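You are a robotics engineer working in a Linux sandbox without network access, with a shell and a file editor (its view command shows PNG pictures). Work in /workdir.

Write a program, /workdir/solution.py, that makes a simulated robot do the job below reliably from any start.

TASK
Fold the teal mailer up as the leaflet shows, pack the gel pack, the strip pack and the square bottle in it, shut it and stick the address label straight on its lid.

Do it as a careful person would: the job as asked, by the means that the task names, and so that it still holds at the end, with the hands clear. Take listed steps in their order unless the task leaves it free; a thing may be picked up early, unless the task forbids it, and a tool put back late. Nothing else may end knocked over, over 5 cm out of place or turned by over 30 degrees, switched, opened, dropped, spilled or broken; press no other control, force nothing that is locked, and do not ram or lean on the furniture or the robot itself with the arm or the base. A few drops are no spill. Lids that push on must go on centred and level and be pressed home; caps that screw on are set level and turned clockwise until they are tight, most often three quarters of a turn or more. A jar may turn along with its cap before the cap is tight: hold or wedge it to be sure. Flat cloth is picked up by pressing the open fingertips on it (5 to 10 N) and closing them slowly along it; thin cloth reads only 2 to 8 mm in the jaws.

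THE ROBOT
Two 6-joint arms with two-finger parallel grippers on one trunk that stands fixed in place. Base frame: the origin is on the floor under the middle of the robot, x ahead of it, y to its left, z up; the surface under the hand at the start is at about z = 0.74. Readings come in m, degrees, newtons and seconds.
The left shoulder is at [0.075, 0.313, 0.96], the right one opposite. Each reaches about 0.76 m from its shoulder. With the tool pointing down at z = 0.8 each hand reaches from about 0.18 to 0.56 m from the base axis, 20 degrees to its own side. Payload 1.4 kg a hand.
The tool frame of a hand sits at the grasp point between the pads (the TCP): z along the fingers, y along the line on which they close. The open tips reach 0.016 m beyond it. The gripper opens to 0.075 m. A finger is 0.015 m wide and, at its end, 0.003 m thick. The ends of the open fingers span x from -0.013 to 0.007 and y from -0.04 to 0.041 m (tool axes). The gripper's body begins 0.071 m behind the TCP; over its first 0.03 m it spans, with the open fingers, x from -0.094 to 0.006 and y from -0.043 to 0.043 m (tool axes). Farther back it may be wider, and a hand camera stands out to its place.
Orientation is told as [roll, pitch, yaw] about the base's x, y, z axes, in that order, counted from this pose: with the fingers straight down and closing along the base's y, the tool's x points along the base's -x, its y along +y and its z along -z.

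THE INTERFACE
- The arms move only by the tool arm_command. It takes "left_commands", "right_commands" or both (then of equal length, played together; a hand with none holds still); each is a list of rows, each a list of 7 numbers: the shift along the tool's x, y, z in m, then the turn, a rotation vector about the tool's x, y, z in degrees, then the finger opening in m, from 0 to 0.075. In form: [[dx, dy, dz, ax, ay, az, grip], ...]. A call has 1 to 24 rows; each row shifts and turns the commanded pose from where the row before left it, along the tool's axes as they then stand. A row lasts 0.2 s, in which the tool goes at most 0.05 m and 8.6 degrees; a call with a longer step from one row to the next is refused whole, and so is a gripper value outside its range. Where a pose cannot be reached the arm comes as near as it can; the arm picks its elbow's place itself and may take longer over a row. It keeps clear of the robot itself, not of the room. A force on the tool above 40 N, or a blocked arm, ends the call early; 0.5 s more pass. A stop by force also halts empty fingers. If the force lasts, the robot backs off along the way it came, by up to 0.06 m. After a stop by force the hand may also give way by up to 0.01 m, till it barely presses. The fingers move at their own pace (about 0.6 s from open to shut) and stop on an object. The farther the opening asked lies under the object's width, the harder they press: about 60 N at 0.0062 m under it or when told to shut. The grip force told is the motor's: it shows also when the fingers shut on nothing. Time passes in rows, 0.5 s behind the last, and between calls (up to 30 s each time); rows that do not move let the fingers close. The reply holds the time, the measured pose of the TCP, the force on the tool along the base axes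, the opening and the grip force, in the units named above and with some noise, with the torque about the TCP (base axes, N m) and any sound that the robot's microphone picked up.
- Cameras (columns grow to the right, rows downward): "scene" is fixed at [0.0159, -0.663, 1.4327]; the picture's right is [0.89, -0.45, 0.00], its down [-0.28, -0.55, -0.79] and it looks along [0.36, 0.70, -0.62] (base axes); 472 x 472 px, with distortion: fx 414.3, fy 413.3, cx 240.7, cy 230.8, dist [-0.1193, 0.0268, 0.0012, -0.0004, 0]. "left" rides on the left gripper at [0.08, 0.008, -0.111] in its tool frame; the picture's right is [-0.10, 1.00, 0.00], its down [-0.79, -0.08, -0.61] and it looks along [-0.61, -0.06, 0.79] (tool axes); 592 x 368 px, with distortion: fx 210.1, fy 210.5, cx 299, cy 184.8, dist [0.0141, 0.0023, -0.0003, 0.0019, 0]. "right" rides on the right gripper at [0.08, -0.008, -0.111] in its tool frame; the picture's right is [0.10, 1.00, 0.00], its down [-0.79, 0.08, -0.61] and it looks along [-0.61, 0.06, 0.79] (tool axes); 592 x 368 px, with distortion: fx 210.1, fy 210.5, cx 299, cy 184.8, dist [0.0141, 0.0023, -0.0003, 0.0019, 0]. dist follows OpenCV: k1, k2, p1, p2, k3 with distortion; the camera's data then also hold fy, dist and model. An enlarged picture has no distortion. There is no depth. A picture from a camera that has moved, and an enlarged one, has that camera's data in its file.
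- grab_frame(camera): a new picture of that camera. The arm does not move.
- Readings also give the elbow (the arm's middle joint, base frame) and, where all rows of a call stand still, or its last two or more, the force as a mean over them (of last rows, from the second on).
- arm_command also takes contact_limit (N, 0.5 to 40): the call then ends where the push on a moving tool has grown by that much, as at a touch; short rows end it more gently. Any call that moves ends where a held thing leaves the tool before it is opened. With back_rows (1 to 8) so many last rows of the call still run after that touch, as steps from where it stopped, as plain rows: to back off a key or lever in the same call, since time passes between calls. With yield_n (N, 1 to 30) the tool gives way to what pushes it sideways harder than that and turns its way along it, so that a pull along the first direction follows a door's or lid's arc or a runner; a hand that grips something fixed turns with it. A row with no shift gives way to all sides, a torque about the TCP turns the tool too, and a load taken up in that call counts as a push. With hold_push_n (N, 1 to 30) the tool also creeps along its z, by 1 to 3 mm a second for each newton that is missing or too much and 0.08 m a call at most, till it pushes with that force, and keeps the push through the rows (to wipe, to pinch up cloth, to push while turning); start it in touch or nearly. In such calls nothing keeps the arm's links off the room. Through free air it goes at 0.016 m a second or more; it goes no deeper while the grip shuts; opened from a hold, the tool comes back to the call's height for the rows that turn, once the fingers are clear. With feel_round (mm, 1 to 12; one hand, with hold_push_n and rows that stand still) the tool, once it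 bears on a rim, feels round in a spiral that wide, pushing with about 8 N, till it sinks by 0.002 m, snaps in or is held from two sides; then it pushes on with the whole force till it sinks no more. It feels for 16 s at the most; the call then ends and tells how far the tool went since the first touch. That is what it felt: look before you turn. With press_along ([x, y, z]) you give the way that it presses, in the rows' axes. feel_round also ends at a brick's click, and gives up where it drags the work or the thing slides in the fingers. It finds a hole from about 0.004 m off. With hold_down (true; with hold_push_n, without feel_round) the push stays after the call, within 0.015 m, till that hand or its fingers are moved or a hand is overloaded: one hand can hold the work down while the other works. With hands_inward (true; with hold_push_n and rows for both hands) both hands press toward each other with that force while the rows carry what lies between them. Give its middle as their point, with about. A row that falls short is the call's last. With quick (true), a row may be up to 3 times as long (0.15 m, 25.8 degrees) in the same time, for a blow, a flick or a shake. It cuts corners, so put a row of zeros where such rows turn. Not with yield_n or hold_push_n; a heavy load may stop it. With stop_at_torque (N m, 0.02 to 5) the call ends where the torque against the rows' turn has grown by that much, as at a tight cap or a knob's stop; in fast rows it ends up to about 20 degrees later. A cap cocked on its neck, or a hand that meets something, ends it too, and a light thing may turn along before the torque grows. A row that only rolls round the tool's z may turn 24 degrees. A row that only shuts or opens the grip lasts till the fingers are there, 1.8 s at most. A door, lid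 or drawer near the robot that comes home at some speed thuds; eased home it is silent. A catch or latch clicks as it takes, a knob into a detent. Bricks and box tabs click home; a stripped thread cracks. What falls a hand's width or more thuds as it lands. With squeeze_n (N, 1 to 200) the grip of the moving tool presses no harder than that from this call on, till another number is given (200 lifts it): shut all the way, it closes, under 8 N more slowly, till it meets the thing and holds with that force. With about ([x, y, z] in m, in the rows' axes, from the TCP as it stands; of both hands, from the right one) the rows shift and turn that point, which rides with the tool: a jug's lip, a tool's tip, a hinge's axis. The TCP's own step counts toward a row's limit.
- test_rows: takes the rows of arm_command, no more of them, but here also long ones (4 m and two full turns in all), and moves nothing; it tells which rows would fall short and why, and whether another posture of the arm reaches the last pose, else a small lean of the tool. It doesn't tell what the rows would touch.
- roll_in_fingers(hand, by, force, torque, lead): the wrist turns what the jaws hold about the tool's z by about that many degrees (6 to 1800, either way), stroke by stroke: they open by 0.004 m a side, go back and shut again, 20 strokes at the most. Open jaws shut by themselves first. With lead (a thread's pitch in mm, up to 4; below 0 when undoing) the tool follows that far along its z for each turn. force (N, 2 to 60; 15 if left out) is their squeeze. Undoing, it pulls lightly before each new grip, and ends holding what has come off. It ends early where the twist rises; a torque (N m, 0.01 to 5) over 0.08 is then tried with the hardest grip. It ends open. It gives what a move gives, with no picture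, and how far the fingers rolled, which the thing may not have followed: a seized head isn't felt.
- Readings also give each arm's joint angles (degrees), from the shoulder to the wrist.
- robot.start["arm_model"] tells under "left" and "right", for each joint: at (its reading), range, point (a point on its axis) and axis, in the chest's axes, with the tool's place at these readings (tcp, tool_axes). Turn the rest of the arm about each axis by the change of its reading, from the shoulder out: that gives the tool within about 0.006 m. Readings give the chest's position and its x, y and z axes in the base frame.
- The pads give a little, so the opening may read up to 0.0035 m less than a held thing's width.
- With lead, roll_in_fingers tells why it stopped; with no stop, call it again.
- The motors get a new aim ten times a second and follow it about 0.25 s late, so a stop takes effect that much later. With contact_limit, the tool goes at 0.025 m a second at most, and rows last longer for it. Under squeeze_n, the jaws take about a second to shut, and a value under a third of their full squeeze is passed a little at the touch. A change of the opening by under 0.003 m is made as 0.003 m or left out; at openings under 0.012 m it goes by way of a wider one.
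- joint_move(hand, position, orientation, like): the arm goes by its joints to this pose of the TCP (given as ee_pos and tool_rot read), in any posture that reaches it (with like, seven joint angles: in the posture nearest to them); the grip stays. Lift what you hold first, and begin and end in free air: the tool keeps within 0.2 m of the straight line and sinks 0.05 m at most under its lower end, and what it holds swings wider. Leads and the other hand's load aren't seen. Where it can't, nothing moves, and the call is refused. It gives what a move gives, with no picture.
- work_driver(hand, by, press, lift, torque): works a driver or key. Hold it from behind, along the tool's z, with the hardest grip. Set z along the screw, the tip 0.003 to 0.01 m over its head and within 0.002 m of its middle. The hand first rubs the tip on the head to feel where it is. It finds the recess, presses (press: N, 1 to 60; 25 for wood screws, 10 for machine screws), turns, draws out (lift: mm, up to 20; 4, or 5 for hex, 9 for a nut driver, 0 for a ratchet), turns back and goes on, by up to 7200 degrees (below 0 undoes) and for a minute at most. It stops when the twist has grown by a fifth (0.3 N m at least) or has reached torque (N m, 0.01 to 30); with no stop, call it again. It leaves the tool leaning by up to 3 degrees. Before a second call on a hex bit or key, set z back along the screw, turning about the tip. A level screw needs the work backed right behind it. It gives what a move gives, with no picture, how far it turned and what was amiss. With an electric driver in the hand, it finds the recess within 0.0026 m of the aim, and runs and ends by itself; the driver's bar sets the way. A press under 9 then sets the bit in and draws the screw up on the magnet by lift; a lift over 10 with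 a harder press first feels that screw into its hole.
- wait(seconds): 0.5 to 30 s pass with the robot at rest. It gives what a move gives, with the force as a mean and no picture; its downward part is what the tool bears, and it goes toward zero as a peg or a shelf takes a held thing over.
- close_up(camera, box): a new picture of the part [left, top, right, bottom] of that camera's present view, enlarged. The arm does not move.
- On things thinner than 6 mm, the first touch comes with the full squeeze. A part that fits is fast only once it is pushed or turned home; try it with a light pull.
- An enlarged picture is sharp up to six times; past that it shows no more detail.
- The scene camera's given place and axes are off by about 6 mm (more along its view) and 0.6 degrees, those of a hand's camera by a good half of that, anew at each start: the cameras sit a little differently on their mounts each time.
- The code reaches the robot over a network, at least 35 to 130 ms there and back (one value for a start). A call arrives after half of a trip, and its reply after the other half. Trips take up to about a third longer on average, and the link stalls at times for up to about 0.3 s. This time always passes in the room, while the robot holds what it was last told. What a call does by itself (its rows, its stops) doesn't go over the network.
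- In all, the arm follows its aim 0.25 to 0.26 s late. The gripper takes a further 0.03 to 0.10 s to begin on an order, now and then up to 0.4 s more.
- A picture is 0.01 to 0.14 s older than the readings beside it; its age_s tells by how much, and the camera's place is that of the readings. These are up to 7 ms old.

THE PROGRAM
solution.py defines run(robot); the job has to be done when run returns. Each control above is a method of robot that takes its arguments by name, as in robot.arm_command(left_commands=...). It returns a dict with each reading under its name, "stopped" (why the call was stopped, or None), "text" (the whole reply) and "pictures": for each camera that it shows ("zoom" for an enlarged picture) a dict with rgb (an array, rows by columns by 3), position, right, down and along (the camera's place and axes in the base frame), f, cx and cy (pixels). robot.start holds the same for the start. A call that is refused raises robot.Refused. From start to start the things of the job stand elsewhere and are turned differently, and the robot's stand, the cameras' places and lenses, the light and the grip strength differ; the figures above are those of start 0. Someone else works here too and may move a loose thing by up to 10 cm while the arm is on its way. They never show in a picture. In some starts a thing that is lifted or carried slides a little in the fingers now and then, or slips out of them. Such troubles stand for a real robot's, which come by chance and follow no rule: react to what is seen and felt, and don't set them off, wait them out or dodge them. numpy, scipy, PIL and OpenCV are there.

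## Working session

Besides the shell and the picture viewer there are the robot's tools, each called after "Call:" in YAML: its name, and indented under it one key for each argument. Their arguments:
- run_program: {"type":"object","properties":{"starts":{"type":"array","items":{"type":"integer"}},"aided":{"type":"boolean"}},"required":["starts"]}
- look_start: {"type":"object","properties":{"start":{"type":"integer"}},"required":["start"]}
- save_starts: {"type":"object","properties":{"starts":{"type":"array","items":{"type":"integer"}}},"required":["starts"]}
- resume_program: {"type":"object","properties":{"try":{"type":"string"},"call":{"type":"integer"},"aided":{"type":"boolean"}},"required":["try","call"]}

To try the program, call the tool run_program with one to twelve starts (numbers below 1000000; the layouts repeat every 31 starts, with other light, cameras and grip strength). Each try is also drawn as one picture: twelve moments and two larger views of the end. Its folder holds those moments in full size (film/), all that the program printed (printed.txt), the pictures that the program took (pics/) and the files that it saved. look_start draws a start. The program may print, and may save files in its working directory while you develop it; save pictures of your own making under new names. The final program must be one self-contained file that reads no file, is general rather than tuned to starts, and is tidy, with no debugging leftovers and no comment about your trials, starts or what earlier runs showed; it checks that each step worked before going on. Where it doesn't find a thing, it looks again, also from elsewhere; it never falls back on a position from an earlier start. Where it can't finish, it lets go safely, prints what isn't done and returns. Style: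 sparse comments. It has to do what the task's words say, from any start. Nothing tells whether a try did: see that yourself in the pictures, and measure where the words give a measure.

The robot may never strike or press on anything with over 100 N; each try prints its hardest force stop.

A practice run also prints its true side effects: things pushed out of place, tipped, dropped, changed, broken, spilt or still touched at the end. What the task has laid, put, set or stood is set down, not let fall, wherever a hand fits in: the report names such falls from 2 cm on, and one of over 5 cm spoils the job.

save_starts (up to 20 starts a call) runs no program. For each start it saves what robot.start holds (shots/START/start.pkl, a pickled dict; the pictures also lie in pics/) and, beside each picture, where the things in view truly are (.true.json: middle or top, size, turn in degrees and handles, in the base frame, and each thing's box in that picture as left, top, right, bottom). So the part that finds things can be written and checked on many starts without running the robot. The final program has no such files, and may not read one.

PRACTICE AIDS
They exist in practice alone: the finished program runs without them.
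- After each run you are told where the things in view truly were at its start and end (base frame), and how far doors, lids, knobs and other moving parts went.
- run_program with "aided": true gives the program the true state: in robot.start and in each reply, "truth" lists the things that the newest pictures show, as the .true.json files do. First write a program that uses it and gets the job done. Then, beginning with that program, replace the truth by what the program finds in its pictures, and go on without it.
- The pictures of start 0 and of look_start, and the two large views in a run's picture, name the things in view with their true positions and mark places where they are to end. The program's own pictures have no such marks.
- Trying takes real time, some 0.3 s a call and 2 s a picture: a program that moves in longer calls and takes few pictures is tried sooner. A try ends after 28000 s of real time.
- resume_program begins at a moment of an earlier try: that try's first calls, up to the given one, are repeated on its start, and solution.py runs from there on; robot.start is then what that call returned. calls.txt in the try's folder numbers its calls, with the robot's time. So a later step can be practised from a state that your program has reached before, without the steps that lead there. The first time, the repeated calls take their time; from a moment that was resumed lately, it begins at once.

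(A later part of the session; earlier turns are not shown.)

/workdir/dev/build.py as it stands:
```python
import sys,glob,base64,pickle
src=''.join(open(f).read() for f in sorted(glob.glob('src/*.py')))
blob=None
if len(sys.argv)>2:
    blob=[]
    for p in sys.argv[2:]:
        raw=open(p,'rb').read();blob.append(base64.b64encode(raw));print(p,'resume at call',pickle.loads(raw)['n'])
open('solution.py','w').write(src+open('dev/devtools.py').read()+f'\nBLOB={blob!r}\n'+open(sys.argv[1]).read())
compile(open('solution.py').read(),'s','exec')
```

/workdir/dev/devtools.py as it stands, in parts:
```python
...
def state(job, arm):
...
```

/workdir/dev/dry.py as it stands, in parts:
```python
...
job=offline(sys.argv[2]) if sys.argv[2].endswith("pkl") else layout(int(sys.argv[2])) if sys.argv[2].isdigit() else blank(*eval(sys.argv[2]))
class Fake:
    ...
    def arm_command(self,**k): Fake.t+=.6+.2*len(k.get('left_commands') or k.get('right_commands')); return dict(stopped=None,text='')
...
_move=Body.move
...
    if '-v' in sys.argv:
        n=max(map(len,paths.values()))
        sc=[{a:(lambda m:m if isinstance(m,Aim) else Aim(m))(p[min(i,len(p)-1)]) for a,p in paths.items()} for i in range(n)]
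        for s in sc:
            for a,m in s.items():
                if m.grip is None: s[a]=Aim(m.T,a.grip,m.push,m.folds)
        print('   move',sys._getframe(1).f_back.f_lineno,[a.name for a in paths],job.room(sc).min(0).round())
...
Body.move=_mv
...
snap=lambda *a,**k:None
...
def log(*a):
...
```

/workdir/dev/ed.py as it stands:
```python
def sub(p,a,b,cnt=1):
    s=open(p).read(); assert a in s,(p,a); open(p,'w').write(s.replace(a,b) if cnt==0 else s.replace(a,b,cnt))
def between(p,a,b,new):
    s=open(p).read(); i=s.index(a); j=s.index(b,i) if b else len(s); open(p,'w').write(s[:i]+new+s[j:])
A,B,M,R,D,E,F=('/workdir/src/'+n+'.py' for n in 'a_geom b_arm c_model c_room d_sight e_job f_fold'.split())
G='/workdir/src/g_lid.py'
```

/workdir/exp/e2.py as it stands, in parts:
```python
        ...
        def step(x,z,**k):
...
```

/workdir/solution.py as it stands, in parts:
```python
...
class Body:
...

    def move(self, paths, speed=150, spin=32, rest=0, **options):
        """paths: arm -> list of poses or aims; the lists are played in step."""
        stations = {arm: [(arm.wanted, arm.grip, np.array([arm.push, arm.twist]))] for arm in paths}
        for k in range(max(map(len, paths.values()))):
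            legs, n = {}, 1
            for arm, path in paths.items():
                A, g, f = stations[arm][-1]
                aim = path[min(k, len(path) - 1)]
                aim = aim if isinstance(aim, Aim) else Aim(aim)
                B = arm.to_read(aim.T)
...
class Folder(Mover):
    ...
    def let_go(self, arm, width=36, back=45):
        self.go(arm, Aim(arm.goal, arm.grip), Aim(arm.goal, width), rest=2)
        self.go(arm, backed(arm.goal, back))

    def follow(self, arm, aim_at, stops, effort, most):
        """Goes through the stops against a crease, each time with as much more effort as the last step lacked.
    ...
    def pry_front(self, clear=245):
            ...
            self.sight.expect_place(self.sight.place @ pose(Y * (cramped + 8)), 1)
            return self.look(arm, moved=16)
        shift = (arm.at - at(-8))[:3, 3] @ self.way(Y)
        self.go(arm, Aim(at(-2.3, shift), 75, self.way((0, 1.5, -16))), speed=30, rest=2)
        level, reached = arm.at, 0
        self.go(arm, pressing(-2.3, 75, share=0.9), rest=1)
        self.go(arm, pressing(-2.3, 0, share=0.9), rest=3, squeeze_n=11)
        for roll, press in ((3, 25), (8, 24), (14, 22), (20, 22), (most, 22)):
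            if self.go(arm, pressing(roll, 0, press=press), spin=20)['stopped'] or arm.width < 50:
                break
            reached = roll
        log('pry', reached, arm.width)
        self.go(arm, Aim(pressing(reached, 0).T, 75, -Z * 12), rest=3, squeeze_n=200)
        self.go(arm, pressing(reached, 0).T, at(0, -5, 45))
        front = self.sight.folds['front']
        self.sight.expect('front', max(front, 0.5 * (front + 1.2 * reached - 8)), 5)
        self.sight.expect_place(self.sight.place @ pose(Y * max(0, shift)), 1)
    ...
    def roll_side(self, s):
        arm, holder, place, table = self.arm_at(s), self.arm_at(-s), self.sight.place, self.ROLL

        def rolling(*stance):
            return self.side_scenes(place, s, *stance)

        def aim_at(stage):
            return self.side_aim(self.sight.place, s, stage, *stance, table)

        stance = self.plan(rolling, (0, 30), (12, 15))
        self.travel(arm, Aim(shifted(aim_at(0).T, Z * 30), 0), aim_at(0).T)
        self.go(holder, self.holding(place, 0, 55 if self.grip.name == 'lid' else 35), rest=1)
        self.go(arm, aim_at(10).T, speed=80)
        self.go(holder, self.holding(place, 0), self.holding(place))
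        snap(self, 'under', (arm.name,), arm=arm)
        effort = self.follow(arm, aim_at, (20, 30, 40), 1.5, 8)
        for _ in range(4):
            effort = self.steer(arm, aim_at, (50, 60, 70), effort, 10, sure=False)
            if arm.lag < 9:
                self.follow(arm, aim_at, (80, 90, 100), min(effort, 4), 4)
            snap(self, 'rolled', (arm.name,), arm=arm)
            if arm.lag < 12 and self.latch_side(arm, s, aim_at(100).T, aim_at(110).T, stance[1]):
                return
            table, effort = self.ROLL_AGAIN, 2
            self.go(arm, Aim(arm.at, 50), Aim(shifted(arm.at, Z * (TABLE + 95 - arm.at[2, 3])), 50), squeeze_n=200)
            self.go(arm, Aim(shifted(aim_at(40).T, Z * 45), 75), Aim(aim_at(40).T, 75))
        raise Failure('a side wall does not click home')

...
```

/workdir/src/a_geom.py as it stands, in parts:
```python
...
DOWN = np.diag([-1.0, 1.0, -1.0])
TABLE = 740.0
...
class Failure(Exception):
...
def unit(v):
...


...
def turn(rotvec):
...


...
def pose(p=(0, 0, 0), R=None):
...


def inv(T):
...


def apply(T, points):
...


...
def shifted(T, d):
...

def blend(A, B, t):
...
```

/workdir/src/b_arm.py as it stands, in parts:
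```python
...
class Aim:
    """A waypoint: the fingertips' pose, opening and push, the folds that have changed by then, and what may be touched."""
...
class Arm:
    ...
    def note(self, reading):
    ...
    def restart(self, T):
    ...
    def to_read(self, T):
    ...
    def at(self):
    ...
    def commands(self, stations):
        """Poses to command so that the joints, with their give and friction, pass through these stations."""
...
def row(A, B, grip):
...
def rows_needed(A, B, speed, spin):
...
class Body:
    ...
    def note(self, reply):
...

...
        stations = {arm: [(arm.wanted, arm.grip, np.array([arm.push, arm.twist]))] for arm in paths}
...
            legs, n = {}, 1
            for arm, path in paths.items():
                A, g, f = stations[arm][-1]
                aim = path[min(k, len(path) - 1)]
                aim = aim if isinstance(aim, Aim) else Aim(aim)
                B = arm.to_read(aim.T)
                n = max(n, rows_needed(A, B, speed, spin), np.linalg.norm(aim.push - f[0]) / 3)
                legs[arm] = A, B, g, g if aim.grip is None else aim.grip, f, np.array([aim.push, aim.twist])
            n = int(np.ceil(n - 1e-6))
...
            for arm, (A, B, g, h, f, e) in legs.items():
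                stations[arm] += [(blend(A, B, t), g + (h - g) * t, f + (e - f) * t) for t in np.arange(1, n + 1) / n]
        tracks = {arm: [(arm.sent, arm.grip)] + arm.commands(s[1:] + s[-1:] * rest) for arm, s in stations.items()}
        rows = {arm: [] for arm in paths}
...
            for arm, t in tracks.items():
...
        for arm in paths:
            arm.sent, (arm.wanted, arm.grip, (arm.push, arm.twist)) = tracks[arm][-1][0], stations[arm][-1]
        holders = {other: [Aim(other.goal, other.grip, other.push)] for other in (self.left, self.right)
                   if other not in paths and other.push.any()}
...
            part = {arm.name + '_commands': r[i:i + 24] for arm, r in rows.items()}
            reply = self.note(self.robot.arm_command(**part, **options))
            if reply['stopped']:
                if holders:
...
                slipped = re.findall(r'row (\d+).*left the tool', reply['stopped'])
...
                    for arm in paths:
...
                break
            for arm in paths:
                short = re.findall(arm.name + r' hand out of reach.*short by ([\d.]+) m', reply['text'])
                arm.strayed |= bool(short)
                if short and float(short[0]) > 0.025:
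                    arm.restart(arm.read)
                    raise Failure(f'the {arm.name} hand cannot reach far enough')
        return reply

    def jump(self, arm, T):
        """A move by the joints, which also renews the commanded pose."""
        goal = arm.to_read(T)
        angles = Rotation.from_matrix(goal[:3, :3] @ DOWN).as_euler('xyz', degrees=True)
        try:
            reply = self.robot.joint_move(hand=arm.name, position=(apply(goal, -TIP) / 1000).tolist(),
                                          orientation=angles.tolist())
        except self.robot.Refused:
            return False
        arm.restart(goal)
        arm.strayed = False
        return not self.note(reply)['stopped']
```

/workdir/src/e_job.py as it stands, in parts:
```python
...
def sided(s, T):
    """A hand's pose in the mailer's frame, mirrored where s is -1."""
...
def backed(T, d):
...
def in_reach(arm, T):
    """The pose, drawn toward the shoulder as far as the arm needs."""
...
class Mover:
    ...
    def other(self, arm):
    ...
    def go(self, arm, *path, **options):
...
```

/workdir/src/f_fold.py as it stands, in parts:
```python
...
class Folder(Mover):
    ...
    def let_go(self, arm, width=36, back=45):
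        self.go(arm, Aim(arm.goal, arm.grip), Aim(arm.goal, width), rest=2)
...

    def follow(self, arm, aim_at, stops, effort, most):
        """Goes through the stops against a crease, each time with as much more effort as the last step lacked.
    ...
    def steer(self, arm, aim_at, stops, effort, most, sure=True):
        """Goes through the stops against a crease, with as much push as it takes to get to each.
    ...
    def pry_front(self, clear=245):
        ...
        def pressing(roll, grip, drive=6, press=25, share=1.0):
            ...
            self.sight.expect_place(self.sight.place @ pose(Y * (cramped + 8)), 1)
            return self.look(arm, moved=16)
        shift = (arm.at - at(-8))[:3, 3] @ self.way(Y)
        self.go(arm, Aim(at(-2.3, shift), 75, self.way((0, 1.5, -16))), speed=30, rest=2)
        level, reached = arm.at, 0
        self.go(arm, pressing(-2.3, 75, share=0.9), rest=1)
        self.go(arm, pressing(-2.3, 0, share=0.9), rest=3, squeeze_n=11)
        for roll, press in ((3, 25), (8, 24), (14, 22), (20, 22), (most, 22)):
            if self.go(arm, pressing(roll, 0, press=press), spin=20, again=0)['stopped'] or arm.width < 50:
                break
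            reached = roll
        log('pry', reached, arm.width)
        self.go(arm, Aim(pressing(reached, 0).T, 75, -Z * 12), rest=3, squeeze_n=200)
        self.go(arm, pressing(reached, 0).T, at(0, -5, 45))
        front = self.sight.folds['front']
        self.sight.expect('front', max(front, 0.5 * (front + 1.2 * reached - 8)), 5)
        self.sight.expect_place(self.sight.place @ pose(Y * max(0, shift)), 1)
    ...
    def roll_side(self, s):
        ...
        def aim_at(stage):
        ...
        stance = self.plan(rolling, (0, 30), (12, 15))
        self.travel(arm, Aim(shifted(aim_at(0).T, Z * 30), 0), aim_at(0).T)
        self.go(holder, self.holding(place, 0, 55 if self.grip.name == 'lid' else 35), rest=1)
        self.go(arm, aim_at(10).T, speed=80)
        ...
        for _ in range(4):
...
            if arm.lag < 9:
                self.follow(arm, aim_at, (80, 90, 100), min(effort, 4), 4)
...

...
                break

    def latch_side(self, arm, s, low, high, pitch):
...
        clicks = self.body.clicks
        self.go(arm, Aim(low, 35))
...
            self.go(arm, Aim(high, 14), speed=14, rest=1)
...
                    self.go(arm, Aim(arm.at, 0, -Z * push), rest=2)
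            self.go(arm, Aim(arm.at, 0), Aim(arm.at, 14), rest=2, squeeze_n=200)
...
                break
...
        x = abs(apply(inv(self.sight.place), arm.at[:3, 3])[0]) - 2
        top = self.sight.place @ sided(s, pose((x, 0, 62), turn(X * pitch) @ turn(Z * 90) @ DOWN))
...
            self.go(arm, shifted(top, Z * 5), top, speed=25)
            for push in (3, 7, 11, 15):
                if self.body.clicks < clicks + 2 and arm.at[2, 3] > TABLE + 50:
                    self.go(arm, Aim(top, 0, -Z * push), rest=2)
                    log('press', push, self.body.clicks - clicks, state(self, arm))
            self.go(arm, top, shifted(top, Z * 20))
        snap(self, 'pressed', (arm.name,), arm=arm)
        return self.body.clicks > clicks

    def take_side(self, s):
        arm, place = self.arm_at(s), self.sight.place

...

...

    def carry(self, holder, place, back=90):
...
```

```bash
cd /workdir && grep -h "rolled" runs/078_*/log.txt | grep -oE " [ti][RL]=[0-9]+" | tr '\n' ' '; echo; grep -h "left the tool" runs/081_start5/calls.txt runs/081_start5/printed.txt | head -2; cat > /tmp/p.py <<'E'
exec(open('/workdir/dev/ed.py').read())
between(B,"        stations = {arm: [(arm.wanted","    def jump(self",'''        stations = {arm: [(arm.wanted, arm.grip, np.array([arm.push, arm.twist]))] for arm in paths}
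        count, leg_of_station, leg_of_row = max(map(len, paths.values())), [], []
        for k in range(count):
            legs, n = {}, 1
            for arm, path in paths.items():
                A, g, f = stations[arm][-1]
                aim = path[min(k, len(path) - 1)]
                aim = aim if isinstance(aim, Aim) else Aim(aim)
                B = arm.to_read(aim.T)
                n = max(n, rows_needed(A, B, speed, spin), np.linalg.norm(aim.push - f[0]) / 3)
                legs[arm] = A, B, g, g if aim.grip is None else aim.grip, f, np.array([aim.push, aim.twist])
            n = int(np.ceil(n - 1e-6))
            leg_of_station += [k] * n
            for arm, (A, B, g, h, f, e) in legs.items():
                stations[arm] += [(blend(A, B, t), g + (h - g) * t, f + (e - f) * t) for t in np.arange(1, n + 1) / n]
        tracks = {arm: [(arm.sent, arm.grip)] + arm.commands(s[1:] + s[-1:] * rest) for arm, s in stations.items()}
        rows = {arm: [] for arm in paths}
        for i, k in enumerate(leg_of_station + [count - 1] * rest):
            n = int(max(rows_needed(t[i][0], t[i + 1][0], 240, 42) for t in tracks.values())) + 1
            leg_of_row += [k] * n
            for arm, t in tracks.items():
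                steps = [blend(t[i][0], t[i + 1][0], j / n) for j in range(n + 1)]
                rows[arm] += [row(A, B, t[i + 1][1]) for A, B in zip(steps, steps[1:])]
        for arm in paths:
            arm.sent, (arm.wanted, arm.grip, (arm.push, arm.twist)) = tracks[arm][-1][0], stations[arm][-1]
        holders = {other: [Aim(other.goal, other.grip, other.push)] for other in (self.left, self.right)
                   if other not in paths and other.push.any()}
        for i in range(0, len(leg_of_row), 24):
            part = {arm.name + '_commands': r[i:i + 24] for arm, r in rows.items()}
            reply = self.note(self.robot.arm_command(**part, **options))
            if reply['stopped']:
                if holders:
                    self.move(holders, again=0)
                slipped = re.findall(r'row (\\d+).*left the tool', reply['stopped'])
                if slipped and again:
                    done = min(i + int(slipped[0]), len(leg_of_row)) - 1
                    for arm in paths:
                        arm.grip = rows[arm][done][6] * 1000
                    remaining = {arm: path[min(leg_of_row[done], len(path) - 1):] for arm, path in paths.items()}
                    return self.move(remaining, speed, spin, rest, again - 1, **options)
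                break
            for arm in paths:
                short = re.findall(arm.name + r' hand out of reach.*short by ([\\d.]+) m', reply['text'])
                arm.strayed |= bool(short)
                if short and float(short[0]) > 0.025:
                    arm.restart(arm.read)
                    raise Failure(f'the {arm.name} hand cannot reach far enough')
        return reply

''')
sub(B,"def move(self, paths, speed=150, spin=32, rest=0, **options):","def move(self, paths, speed=150, spin=32, rest=0, again=2, **options):")
sub(B,'''"""paths: arm -> list of poses or aims; the lists are played in step."""''','''"""Plays lists of poses or aims (arm -> list) in step. Where card springs out of the fingers, it goes on."""''')
sub('/workdir/dev/dry.py',"def _mv(self,paths,**k):","def _mv(self,paths,*a,**k):")
sub('/workdir/dev/dry.py',"return _move(self,paths,**k)","return _move(self,paths,*a,**k)")
sub(F,"self.go(arm, backed(arm.goal, back))\n\n    def follow","self.go(arm, in_reach(arm, backed(arm.goal, back)))\n\n    def follow")
sub(F,"self.go(arm, pressing(roll, 0, press=press), spin=20)","self.go(arm, pressing(roll, 0, press=press), spin=20, again=0)")
between(F,"    def latch_side(self","    def take_side(self",'''    def latch_side(self, arm, s, low, high, pitch):
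        """Narrows the double wall, rising so that its tabs ride over the floor, and strokes them down into their slots."""
        clicks = self.body.clicks
        self.go(arm, Aim(low, 35))
        for squeeze in (6, 4, 8, 5, 12):
            self.go(arm, Aim(high, 14), speed=14, rest=1)
            snap(self, 'high', (arm.name,), arm=arm)
            self.go(arm, Aim(shifted(high, -Z * 5), 14), Aim(shifted(high, -Z * 6), 0), Aim(shifted(high, -Z * 16), 0),
                    speed=8, rest=1, squeeze_n=squeeze)
            snap(self, 'down', (arm.name,), arm=arm)
            for push in (12, 17):
                if arm.at[2, 3] > TABLE + 14 and self.body.clicks < clicks + 2:
                    self.go(arm, Aim(arm.at, 0, -Z * push), rest=2)
            self.go(arm, Aim(arm.at, 0), Aim(arm.at, 14), rest=2, squeeze_n=200)
            snap(self, 'open', (arm.name,), arm=arm)
            if self.body.clicks > clicks:
                break
        self.go(arm, Aim(arm.at, 36), rest=1)
        x = abs(apply(inv(self.sight.place), arm.at[:3, 3])[0]) - 2
        top = self.sight.place @ sided(s, pose((x, 0, 62), turn(X * pitch) @ turn(Z * 90) @ DOWN))
        self.go(arm, Aim(shifted(top, Z * 20), 36))
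        if self.body.clicks < clicks + 2:
            self.go(arm, Aim(shifted(top, Z * 20), 0), rest=2)
            self.go(arm, shifted(top, Z * 5), top, speed=25)
            for push in (3, 7, 11, 15):
                if self.body.clicks < clicks + 2 and arm.at[2, 3] > TABLE + 50:
                    self.go(arm, Aim(top, 0, -Z * push), rest=2)
                    log('press', push, self.body.clicks - clicks, state(self, arm))
            self.go(arm, top, shifted(top, Z * 20))
        snap(self, 'pressed', (arm.name,), arm=arm)
        return self.body.clicks > clicks

''')
sub(F,"""            effort = self.steer(arm, aim_at, (50, 60, 70), effort, 10, sure=False)
""","""            effort = self.steer(arm, aim_at, (50, 60), effort, 10, sure=False)
            snap(self, 'sixty', (arm.name,), arm=arm)
            if table is self.ROLL:
                self.crease_ridge(arm, aim_at(60))
            effort = self.steer(arm, aim_at, (70,), effort, 10, sure=False)
            snap(self, 'seventy', (arm.name,), arm=arm)
""")
sub(F,"    def latch_side(self",'''    def crease_ridge(self, arm, aim):
        """Presses close to the side wall's top, so that its outer crease is bent as far as the inner one."""
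        inward = unit(aim.push)
        for out, down, push in ((7, 6, 2), (7, 12, 5), (6, 17, 7)):
            self.go(arm, Aim(shifted(aim.T, -inward * out - Z * down), aim.grip, inward * 2 - Z * push), speed=40, rest=1)
            snap(self, 'ridge', (arm.name,), arm=arm)
            if arm.at[2, 3] < aim.T[2, 3] - 16:
                break

    def latch_side(self''')
E
python3 /tmp/p.py
cat > exp/e53.py <<'E'
def experiment(job):
    job.carry(job.left, job.sight.place)
    job.roll_side(1)
E
python3 dev/build.py exp/e53.py runs/081_start{5,27,9}/state_ears1.pkl
cat > dev/last.sh <<'E'
#!/bin/bash
# last.sh [n runs] [grep pattern]: compact logs of the newest runs
cd /workdir; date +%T; for d in $(ls -d runs/* | tail -${1:-1}); do echo == $d; grep -E "${2:-.}" $d/log.txt | grep -v "^  \|^Traceback" | sed -E 's/ (fe|be|w)[LR]=[-0-9]+(\([-+0-9]+\))?//g; s/\[0\.[0-9]+, [-0-9.]+, 0.7[0-9]+\] [-0-9.]+//; s/ +/ /g; s/\[ /[/g; s/\.([] ])/\1/g' | cut -c1-${W:-170}; done
E
chmod +x dev/last.sh
```

```text
 iR=60  tR=92  iR=90  tR=29  iR=81  tR=34  iR=52  tR=99  iL=53  tR=82  iR=99  tL=99  iR=54  tR=98  iR=108  tR=70  iR=108  tR=70  iR=53  tR=98  iR=108  tR=70  iR=89  tR=31  tR=98  iR=54  tR=98  iR=88  tR=31 
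runs/081_start5/state_ears1.pkl resume at call 239
runs/081_start27/state_ears1.pkl resume at call 192
runs/081_start9/state_ears1.pkl resume at call 217
```

Call:
resume_program:
  try: "081_start9"
  call: 217
  aided: true

```text
start 9: the program ran to its end; ended at 762 s after 284 calls; force stops 0; side effects: wj mailer lid is still touched; wj mailer left dust is still touched; picture: runs/084_start9/film.png
truly, at the start (base frame, m): teal mailer middle [0.445, 0.014, 0.741], turned -60.0 degrees; gel pack middle [0.564, 0.258, 0.75], turned 93.0 degrees; teal mailer inside top [0.449, 0.016, 0.743], turned -60.0 degrees; strip pack middle [0.435, 0.327, 0.748], turned -3.0 degrees; square bottle middle [0.344, 0.281, 0.755], turned 99.0 degrees; address label middle [0.645, -0.225, 0.815], turned -93.0 degrees; teal mailer left inner wall middle [0.348, 0.179, 0.741], turned to -0.0 degrees (shut 90.0, open 0.0); teal mailer left wall top middle [0.364, 0.152, 0.741], turned to -0.0 degrees (shut 90.0, open 0.0); teal mailer left outer wall middle [0.381, 0.124, 0.741], turned to -0.0 degrees (shut 90.0, open 0.0); teal mailer left front ear middle [0.315, 0.075, 0.741], turned to -0.0 degrees (shut 90.0, open 0.0); teal mailer left back ear middle [0.456, 0.158, 0.742], turned to 0.0 degrees (shut 90.0, open 0.0); teal mailer left lid wing middle [0.533, 0.191, 0.741], turned to -0.0 degrees (shut 90.0, open 0.0); teal mailer front wall middle [0.374, -0.028, 0.741], turned to 0.0 degrees (shut 90.0, open 0.0); teal mailer back wall middle [0.517, 0.056, 0.741], turned to -0.0 degrees (shut 90.0, open 0.0); teal mailer lid middle [0.587, 0.097, 0.741], turned to -0.0 degrees (shut 90.0, open 0.0); teal mailer right front ear middle [0.435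, -0.13, 0.741], turned to -0.0 degrees (shut 90.0, open 0.0)
truly, at the end (base frame, m): teal mailer middle [0.365, 0.011, 0.741], turned -76.0 degrees; gel pack middle [0.509, 0.407, 0.748], turned 151.0 degrees; teal mailer inside top [0.369, 0.012, 0.743], turned -76.0 degrees; strip pack middle [0.483, 0.522, 0.748], turned 1.0 degrees; square bottle middle [0.348, 0.521, 0.755], turned 121.0 degrees; address label middle [0.645, -0.225, 0.815], turned -93.0 degrees; teal mailer left lid wing middle [0.401, 0.131, 0.852], turned to 0.1 degrees (shut 90.0, open 0.0); teal mailer right wall top middle [0.397, -0.119, 0.791], turned to 39.1 degrees (shut 90.0, open 0.0); teal mailer right inner wall middle [0.39, -0.092, 0.802], turned to 71.9 degrees (shut 90.0, open 0.0); teal mailer right outer wall middle [0.393, -0.102, 0.765], turned to 52.0 degrees (shut 90.0, open 0.0); teal mailer left back ear middle [0.394, 0.14, 0.769], turned to -0.7 degrees (shut 90.0, open 0.0); teal mailer right front ear middle [0.356, -0.092, 0.771], turned to 82.9 degrees (shut 90.0, open 0.0); teal mailer lid middle [0.427, 0.026, 0.851], turned to 9.9 degrees (shut 90.0, open 0.0); teal mailer right back ear middle [0.422, -0.074, 0.773], turned to 85.5 degrees (shut 90.0, open 0.0); teal mailer right lid wing middle [0.453, -0.079, 0.852], turned to 0.1 degrees (shut 90.0, open 0.0); teal mailer back wall middle [0.422, 0.025, 0.77], turned to 80.2 degrees (shut 90.0, open 0.0)
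truly, parts that move: teal mailer left inner wall turns from 90 (shut) to 0 (open) degrees: -0 at the start, -0 to -0 on the way, -0 at the end; teal mailer left wall top turns from 90 (shut) to 0 (open) degrees: -0 at the start, -0 to 0.1 on the way, 0.1 at the end; teal mailer left outer wall turns from 90 (shut) to 0 (open) degrees: -0 at the start, -0 to 0.7 on the way, 0.5 at the end; teal mailer left front ear turns from 90 (shut) to 0 (open) degrees: -0 at the start, -0 to -0 on the way, -0 at the end; teal mailer left back ear turns from 90 (shut) to 0 (open) degrees: 0 at the start, -0.8 to 0 on the way, -0.7 at the end; teal mailer left lid wing turns from 90 (shut) to 0 (open) degrees: -0 at the start, -0 to 0.2 on the way, 0.1 at the end; teal mailer front wall turns from 90 (shut) to 0 (open) degrees: 0 at the start, 0 to 92.5 on the way, 85.3 at the end; teal mailer back wall turns from 90 (shut) to 0 (open) degrees: -0 at the start, -0 to 83 on the way, 80.2 at the end
EXC
```

```bash
cd /workdir && dev/last.sh
```

```text
05:22:49
== runs/084_start9
[4] look 0.46 [0 0 0] err [6.5 5.1 -0 ] -0.8 lid=14(-5) front=92(-5) back=77(+5)
[7] look 0.42 [0 0 0] err [6.4 4.1 -0 ] -0.8 lid=12(-5) front=92(-5) back=79(+5)
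[10] look 0.39 [0 -1 0] err [6.4 4.1 -0 ] -0.8 lid=11(-9) front=92(-5) back=81(+7)
[12] look 0.39 [0 0 0] err [6.3 -1.9 -0 ] -0.8 lid=11(-9) front=92(-5) back=81(+7)
[13] plan rolling [-3 30] [38 36 69 13 3 50] 0.28 3r.finger:wR=3
[18] under t0 iR=4 tR=5 lid=12 oR=7 back=80 | r at [209.7 -4.7 5.6] goal [205 -3 10] F [-1.7 0.3 0.5] w 0.0
[21] follow 40 -5.38 1.61 r at [143.3 -2.8 61.7] goal [147.8 -3 58.9] F [-2.3 0.8 -2.4] w 42.2
[22] steer 50 0 [3.5 -0.9 -2.4] 0.99 [0 -0.1 -0.2]
[28] steer 60 5 [1.4 -1.2 -1 ] 0.0 [0 -1.8 -0 ]
[29] sixty t0 tR=47 iR=13 oR=90 lid=12 back=80 | r at [101.2 -1.8 64.5] goal [102.7 -3 63.5] F [0.4 -1.2 -1.9] w 67.6
[31] ridge t0 tR=48 iR=13 oR=90 lid=12 back=80 | r at [101.4 -0.9 62.4] goal [109.7 -3 57.5] F [-0.3 0.2 -2.8] w 67.6
[33] ridge t0 tR=63 oR=89 iR=15 lid=12 back=80 | r at [101.5 -4.6 53.6] goal [109.7 -3 51.5] F [0.1 0.5 -5.5] w 65.0
[35] ridge t0 tR=70 oR=88 iR=20 lid=12 back=80 | r at [101.3 -6.6 47.8] goal [108.7 -3 46.5] F [-0.1 0.5 -7.8] w 65.0
[36] steer 70 0 [0.3 -1.3 -2.1] 0.87 [0.1 0.4 -0.1]
[37] seventy t0 tR=68 iR=16 oR=90 lid=12 front=88 | r at [80.8 -1.7 59.5] goal [81.1 -3 57.4] F [0.2 -0.2 0.5] w 62.0
[40] follow 100 2.83 2.91 r at [81.9 -2.4 20 ] goal [87.5 -3 19 ] F [1.1 0.5 -2.8] w 33.0
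[41] rolled t0 iR=81 oR=88 tR=71 lid=12 front=88 | r at [81.9 -2.4 20 ] goal [87.5 -3 19 ] F [1.1 0.5 -2.8] w 33.0
[43] ! arm_command stopped in row 9 (right hand): the held thing left the tool; the comma []
[46] high t3 iR=108 oR=90 tR=66 lid=13 front=88 | r at [95.2 -8.1 32.8] goal [95 -3 38] F [1.1 -1.1 4.8] w 13.0
[48] down t2 iR=114 oR=90 tR=66 lid=11 front=88 | r at [96.4 -5 24.5] goal [95 -3 22] F [-0.1 3.4 -5.5] w 9.2
[52] open t0 oR=90 iR=112 tR=63 lid=9 front=88 back=81 | r at [93.3 -16.6 11.6] goal [94 -20 9.6] F [-0.5 1.2 -4 ] w 13.6
[54] high t5 iR=112 oR=90 tR=61 lid=9 front=88 | r at [94.1 -10.8 32.5] goal [95 -3 38] F [1.5 -1.3 5.9] w 13.8
[56] down t0 iR=116 oR=90 tR=64 lid=9 front=88 | r at [96.3 -10.8 26 ] goal [95 -3 22] F [-0.6 5.1 -8.2] w 9.0
[60] open t0 iR=114 oR=90 tR=62 lid=9 front=88 back=81 | r at [92.5 -18 17.5] goal [93 -21 15.4] F [-0.7 0.7 -3.4] w 12.2
[62] high t4 iR=113 oR=90 tR=62 lid=10 front=88 | r at [96 -12.2 30.4] goal [95 -3 38] F [1 -0.6 5.1] w 12.6
[64] down t3 iR=116 oR=90 tR=63 lid=9 front=88 | r at [97.6 -10.7 27.1] goal [95 -3 22] F [-0.7 6.3 -10.2] w 8.4
[68] open t0 iR=114 oR=90 tR=61 lid=9 front=88 | r at [93.4 -14.3 24.6] goal [94.1 -18.6 21.2] F [-0.3 0.1 -1.8] w 12.2
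[70] high t3 iR=114 oR=90 tR=61 lid=10 front=88 | r at [96.1 -11.9 31.2] goal [95 -3 38] F [1 -0.5 4.7] w 12.4
[72] down t1 iR=117 oR=90 tR=62 lid=9 front=88 | r at [97.9 -11.3 27.1] goal [95 -3 22] F [-0.7 6.4 -10.2] w 8.4
[76] open t0 iR=112 oR=90 tR=60 lid=9 front=88 | r at [93.2 -14.4 25.8] goal [95.2 -18.3 22.4] F [0.2 -0.3 -0.9] w 14.0
[78] high t1 iR=112 oR=90 tR=60 lid=10 front=88 | r at [95.5 -11.8 31.1] goal [95 -3 38] F [1.2 -1 5.2] w 14.0
[80] down t0 iR=118 oR=90 tR=62 lid=9 front=88 | r at [96.9 -11.5 28.3] goal [95 -3 22] F [-0.8 7.2 -11.6] w 8.8
[84] open t0 iR=112 oR=90 tR=60 lid=9 front=88 | r at [93.3 -12.9 28.8] goal [94.3 -16.6 25.5] F [0.2 -0.4 -0.6] w 14.0
[89] press 3 0 r at [88.2 1.3 65.7] goal [90 0 62] F [-0 2.6 -7.5] w 0.0
[90] press 7 0 r at [86.8 0.3 64.7] goal [90 0 62] F [0.3 2.4 -10.8] w 0.0
[91] press 11 0 r at [83.9 -0.8 63 ] goal [90 0 62] F [1 1.8 -13.6] w 0.0
[92] press 15 0 r at [82.1 -2.5 61.2] goal [90 0 62] F [1.6 1.6 -16.9] w 0.0
[94] pressed t0 iR=70 tR=39 oR=52 lid=9 back=81 | r at [88 -2.5 78.1] goal [90 -0 82] F [1.5 -1.3 4.5] w 0.0
[97] steer 50 0 [9.9 3.3 -0.8] 0.0 [-0 -1.2 2 ]
[98] steer 60 0 [0.2 1.4 1.1] 0.0 [-0 -0.6 1.2]
[99] sixty t0 iR=70 tR=39 oR=73 lid=10 back=80 | r at [90.2 -4.3 61.8] goal [90.4 -3 62.9] F [-0.5 0.1 0.7] w 62.0
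[100] steer 70 0 [-2.3 0.9 2 ] 0.15 [-0.4 0.1 0.2]
[101] seventy t0 tR=39 iR=70 oR=88 lid=10 front=87 | r at [81.3 -3.9 59.2] goal [79 -3 61.2] F [-0.9 0.4 -0.7] w 53.2
[104] follow 100 0.58 1.23 r at [83.7 -5 18.2] goal [87.5 -3 19 ] F [1.1 0.3 -0.9] w 35.2
[105] rolled t0 iR=99 oR=88 tR=53 lid=10 front=87 back=80 | r at [83.7 -5 18.2] goal [87.5 -3 19 ] F [1.1 0.3 -0.9] w 35.2
[108] high t1 iR=116 oR=90 tR=58 lid=11 front=87 | r at [94.9 -5.1 32.4] goal [95 -3 38] F [0.4 -2.1 4.6] w 12.4
[110] down t0 iR=120 oR=90 tR=60 lid=10 front=87 | r at [96.3 -4.7 29.6] goal [95 -3 22] F [-1.2 5.6 -10.3] w 8.4
[114] open t0 iR=114 oR=90 tR=56 lid=10 front=87 | r at [93.2 -6.2 29.8] goal [94.5 -10.3 26.4] F [0.2 -0.4 -0.6] w 14.4
[116] high t0 iR=114 tR=57 oR=90 lid=10 front=87 | r at [94.7 -6.1 33.2] goal [95 -3 38] F [1.2 -2 5.6] w 13.8
[118] down t0 iR=120 tR=60 oR=90 lid=10 front=87 | r at [96.3 -5.3 30.1] goal [95 -3 22] F [-0.9 6.1 -10.4] w 8.4
[122] open t0 iR=114 oR=90 tR=57 lid=10 front=87 | r at [93.3 -6.7 30.7] goal [94.1 -10.5 27.2] F [0.3 -0.6 0.1] w 14.0
[124] high t0 iR=113 tR=57 oR=90 lid=10 front=87 | r at [94.3 -6.2 33.7] goal [95 -3 38] F [1.1 -1.6 4.9] w 14.0
[126] down t0 iR=120 oR=90 tR=60 lid=10 front=87 | r at [96.3 -4.4 28.8] goal [95 -3 22] F [-0.7 5.1 -9 ] w 8.4
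[130] open t0 iR=116 oR=90 tR=58 lid=10 front=87 | r at [93.2 -6.1 28.3] goal [93.4 -10 25.9] F [0.3 -1.5 1.3] w 12.0
[132] high t0 iR=114 tR=57 oR=90 lid=10 front=87 | r at [94.5 -6.8 32.6] goal [95 -3 38] F [1.2 -2 5.6] w 13.6
[134] down t0 iR=120 oR=90 tR=60 lid=10 front=87 | r at [96.5 -6 29.8] goal [95 -3 22] F [-0.9 6.3 -10.9] w 8.2
[138] open t0 iR=113 oR=90 tR=57 lid=10 front=87 | r at [92.2 -7.8 29.7] goal [94.4 -11.1 26.8] F [0.4 -0.6 -0.3] w 14.4
[140] high t0 iR=113 tR=57 oR=90 lid=10 front=87 | r at [94.1 -6.8 33.2] goal [95 -3 38] F [1.2 -1.5 4.8] w 14.4
[142] down t0 iR=120 tR=60 oR=90 lid=10 front=87 | r at [95.9 -6.4 30.6] goal [95 -3 22] F [-1 7.1 -12.2] w 8.4
[146] open t0 iR=113 tR=57 oR=90 lid=10 front=87 | r at [92.3 -7 31.3] goal [93.9 -11.4 27.7] F [0.2 -0.6 0 ] w 14.4
[151] press 3 0 r at [85.6 -0 65.3] goal [89.2 0 62 ] F [0.3 3.2 -8.3] w 0.0
[152] press 7 0 r at [83.4 -0.7 64 ] goal [89.2 0 62 ] F [0.9 2.5 -10.9] w 0.0
[153] press 11 0 r at [81 -2.1 62.4] goal [89.2 0 62 ] F [1.5 2 -13.9] w 0.0
[154] press 15 0 r at [78.7 -3.5 60.6] goal [89.2 0 62 ] F [2 1.4 -16.4] w 0.0
[156] pressed t0 iR=72 tR=38 oR=52 lid=9 back=81 | r at [89.2 -3.5 78.4] goal [89.2 -0 82 ] F [1.1 -1.4 4.1] w 0.0
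[159] steer 50 0 [10 3.6 -1.6] 0.0 [-0 -0.8 1.4]
[160] steer 60 0 [0.6 0.9 2.2] 0.0 [-0 -1.1 2 ]
[161] sixty t0 iR=72 tR=38 oR=73 lid=10 back=80 | r at [89.8 -3.8 60.7] goal [90.4 -3 62.9] F [0.3 -0.3 1.9] w 61.6
[162] steer 70 0 [-1.9 -0.1 3.8] 0.0 [-0.2 -1.1 0.1]
[163] seventy t0 tR=38 iR=72 oR=88 lid=10 front=86 | r at [80.9 -2.9 57.4] goal [79 -3 61.2] F [0.3 -0.6 1.6] w 52.8
[166] follow 100 -0.1 0.86 r at [83.1 -4.7 17.3] goal [87.5 -3 19 ] F [0.7 0.5 -1.2] w 35.0
[167] rolled t0 iR=100 oR=88 tR=52 lid=10 front=86 back=80 | r at [83.1 -4.7 17.3] goal [87.5 -3 19 ] F [0.7 0.5 -1.2] w 35.0
[170] high t1 iR=115 oR=90 tR=56 lid=10 front=86 | r at [94.2 -7.6 31.6] goal [95 -3 38] F [0.7 -2.1 4.2] w 14.0
[172] down t0 iR=119 oR=90 tR=60 lid=10 front=86 | r at [96.2 -5.2 24.1] goal [95 -3 22] F [-0.6 3.3 -6.5] w 9.0
[176] open t0 iR=117 oR=90 tR=58 lid=10 front=86 | r at [92.7 -6.8 23.6] goal [92.5 -12.2 19.6] F [-0.1 -0.9 -0.7] w 11.8
[178] high t1 iR=116 oR=90 tR=57 lid=10 front=86 | r at [95.2 -7.3 31.8] goal [95 -3 38] F [0.6 -1.8 5 ] w 12.4
[180] down t0 iR=120 oR=90 tR=60 lid=9 front=86 | r at [96.4 -6.5 29 ] goal [95 -3 22] F [-1.1 6.3 -11 ] w 8.4
[184] open t0 iR=113 oR=90 tR=58 lid=10 front=86 | r at [92.8 -7.3 30 ] goal [93.4 -11.8 26.4] F [0.1 -0.6 -0.3] w 14.4
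[186] high t0 iR=113 tR=58 oR=90 lid=10 front=86 | r at [94.8 -6.5 32 ] goal [95 -3 38] F [0.9 -2.3 5.6] w 14.4
[188] down t0 iR=120 oR=90 tR=60 lid=10 front=86 | r at [96.6 -6.3 29.8] goal [95 -3 22] F [-1 6.7 -11.3] w 8.6
[192] open t0 iR=114 oR=90 tR=58 lid=10 front=86 | r at [93.2 -7.2 30.9] goal [94.4 -11.5 27.3] F [0.2 -0.7 0.1] w 13.8
[194] high t0 iR=114 tR=58 oR=90 lid=10 front=86 | r at [95.1 -6.3 32.6] goal [95 -3 38] F [1.2 -2.2 5.8] w 13.8
[196] down t0 iR=120 oR=90 tR=60 lid=10 front=86 | r at [96.2 -6.6 30 ] goal [95 -3 22] F [-1 6.9 -11.4] w 8.4
[200] open t0 iR=115 oR=90 tR=58 lid=10 front=86 | r at [93.5 -7.7 30.9] goal [93.8 -12.2 26.8] F [0.2 -0.5 -0 ] w 13.2
[202] high t0 iR=114 tR=58 oR=90 lid=10 front=86 | r at [94.2 -7.3 33 ] goal [95 -3 38] F [1.1 -1.2 4.7] w 13.2
[204] down t0 iR=120 tR=60 oR=90 lid=10 front=86 | r at [96.1 -6.8 30.1] goal [95 -3 22] F [-0.9 6.9 -11.5] w 8.4
[208] open t0 iR=114 tR=58 oR=90 lid=9 front=86 | r at [92.2 -8 31.1] goal [92.6 -12.1 27.6] F [0.1 -0.8 0.4] w 13.8
[213] press 3 0 r at [85.8 -2.3 65.6] goal [89.4 0 62 ] F [0.3 3.9 -9.2] w 0.0
[214] press 7 0 r at [82.9 -3.1 64.2] goal [89.4 0 62 ] F [0.9 3.3 -12 ] w 0.0
[215] press 11 0 r at [80.7 -4.2 62.5] goal [89.4 0 62 ] F [1.3 3 -15 ] w 0.0
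[216] press 15 0 r at [77.5 -5.9 60.2] goal [89.4 0 62 ] F [2.1 2.2 -17.3] w 0.0
[218] pressed t0 iR=72 tR=38 oR=52 lid=9 back=81 | r at [87.8 -4.7 77.4] goal [89.4 -0 82 ] F [1 -1.1 3.5] w 0.0
[222] steer 50 1 [5.3 3.7 -0.4] 0.0 [-0 -0.6 1.9]
[223] steer 60 0 [-0.1 -1.6 0.5] 0.0 [-0 -1 1.8]
[224] sixty t0 iR=72 tR=38 oR=72 lid=9 back=81 | r at [90.6 -1.4 62.4] goal [90.4 -3 62.9] F [-0.7 0.3 -0.1] w 62.0
[226] steer 70 1 [-2.1 -0.9 1.7] 0.0 [-0.7 -1 0.4]
[227] seventy t0 tR=38 iR=72 oR=87 lid=10 back=81 | r at [81.1 -2 59.5] goal [79 -3 61.2] F [-0.6 -1.6 2 ] w 53.2
[230] follow 100 0.45 0.89 r at [84 -4.8 18.2] goal [87.5 -3 19 ] F [0.8 0.4 -1 ] w 35.0
[231] rolled t0 iR=100 oR=88 tR=53 lid=10 front=86 back=80 | r at [84 -4.8 18.2] goal [87.5 -3 19 ] F [0.8 0.4 -1 ] w 35.0
[234] high t1 iR=116 tR=58 oR=90 lid=10 front=85 | r at [94.6 -5.9 33.1] goal [95 -3 38] F [0.5 -1.8 4.7] w 12.4
[236] down t0 iR=120 oR=90 tR=60 lid=10 front=85 | r at [96.7 -5.2 29.8] goal [95 -3 22] F [-0.9 5.8 -10.4] w 8.4
[240] open t0 iR=113 oR=90 tR=58 lid=9 front=85 | r at [92 -7.8 29.8] goal [93.9 -12.6 25.7] F [0.3 -0.7 -0.3] w 14.4
[242] high t1 iR=114 tR=57 oR=90 lid=10 front=85 | r at [94.6 -7.3 33.5] goal [95 -3 38] F [1.3 -1.9 5.2] w 14.0
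[244] down t0 iR=120 oR=90 tR=60 lid=9 front=85 | r at [96.2 -5.5 29.5] goal [95 -3 22] F [-0.8 6 -10.5] w 8.4
[248] open t0 iR=115 oR=90 tR=58 lid=10 front=85 | r at [93.3 -7.3 30.1] goal [94.2 -11.1 26.7] F [0.2 -0.7 -0 ] w 12.8
[250] high t0 iR=114 tR=58 oR=90 lid=10 front=85 | r at [95 -6.6 32.7] goal [95 -3 38] F [1.2 -2 5.5] w 13.2
[252] down t0 iR=120 oR=90 tR=59 lid=9 front=85 | r at [96.7 -5.6 29.7] goal [95 -3 22] F [-0.7 5.9 -10.2] w 8.2
[256] open t0 iR=113 oR=90 tR=58 lid=9 front=85 | r at [92.2 -7.5 30.1] goal [94 -11.9 26.6] F [0.4 -0.8 -0.1] w 14.4
[258] high t0 iR=113 tR=58 oR=90 lid=10 front=85 | r at [94.8 -6.6 33 ] goal [95 -3 38] F [1.2 -1.9 5.4] w 14.4
[260] down t0 iR=119 oR=90 tR=61 lid=9 front=86 | r at [96 -5.8 28.6] goal [95 -3 22] F [-0.6 5.4 -9.5] w 9.0
[264] open t0 iR=115 oR=90 tR=58 lid=9 front=86 | r at [93.3 -11.9 20.6] goal [93.4 -15.1 18.8] F [-0.2 0.6 -2.6] w 14.0
[266] high t1 iR=114 oR=90 tR=58 lid=10 front=86 | r at [94.8 -10.4 30.9] goal [95 -3 38] F [1.4 -1.6 6.3] w 14.0
[268] down t0 iR=119 oR=90 tR=60 lid=10 front=86 | r at [96.4 -8.8 28.1] goal [95 -3 22] F [-0.6 5.9 -9.8] w 8.4
[272] open t0 iR=113 oR=90 tR=58 lid=9 front=86 | r at [92.9 -10.7 28.1] goal [95.1 -15.6 24 ] F [0.4 -0.9 -0.1] w 14.4
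[277] press 3 0 r at [89.6 -1.4 65.3] goal [91 0 62] F [0.1 3 -8.3] w 0.0
[278] press 7 0 r at [88.9 -2.1 64.2] goal [91 0 62] F [0.5 2.5 -11 ] w 0.0
[279] press 11 0 r at [87 -2.8 63.2] goal [91 0 62] F [0.9 2.1 -13.5] w 0.0
[280] press 15 0 r at [84.5 -4.4 61.7] goal [91 0 62] F [1.2 2.4 -17.2] w 0.0
[282] pressed t0 iR=72 tR=39 oR=52 lid=10 back=80 | r at [91.9 -5.6 75.8] goal [91 -0 82] F [1 -1.7 4.8] w 0.0
[284] Traceback (most recent call last):
<run_path>.Failure: a side wall does not click home
[284] real 984.83 cpu 4.81
```

```bash
cd /workdir && ls src dev exp | head -120 && wc -l src/*.py && ls runs | tail -20
```

```text
dev:
build.py
calib.pkl
calib.py
calib2.py
devtools.py
dry.py
dryall.sh
ed.py
geom.py
last.sh
layouts.pkl
lib.py
logs.sh
mont.py
old_f_fold.py
old_sweep.py
part.sh
rect.py
show.sh
summ.py
sysid.py
sysid2.py
sysid3.py
t.py
tips.py
top.py
trunk.py

exp:
e1.py
e10.py
e11.py
e12.py
e13.py
e14.py
e15.py
e16.py
e17.py
e18.py
e19.py
e2.py
e20.py
e21.py
e22.py
e23.py
e24.py
e25.py
e26.py
e27.py
e28.py
e29.py
e3.py
e30.py
e31.py
e32.py
e33.py
e34.py
e35.py
e36.py
e37.py
e38.py
e39.py
e4.py
e40.py
e41.py
e42.py
e43.py
e44.py
e45.py
e46.py
e47.py
e48.py
e49.py
e5.py
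e50.py
e51.py
e52.py
e53.py
e6.py
e7.py
e8.py
e9.py

src:
a_geom.py
b_arm.py
c_model.py
c_room.py
d_sight.py
d_things.py
e_job.py
f_fold.py
g_lid.py
h_pack.py
j_label.py
    92 src/a_geom.py
   221 src/b_arm.py
    75 src/c_model.py
   122 src/c_room.py
   294 src/d_sight.py
   123 src/d_things.py
   215 src/e_job.py
   556 src/f_fold.py
   174 src/g_lid.py
   180 src/h_pack.py
    85 src/j_label.py
  2137 total
078_start12
078_start2
078_start3
078_start30
078_start8
079_start2
080_start2
081_start1
081_start10
081_start14
081_start20
081_start23
081_start27
081_start29
081_start5
081_start7
081_start9
082_start5
083_start9
084_start9
```

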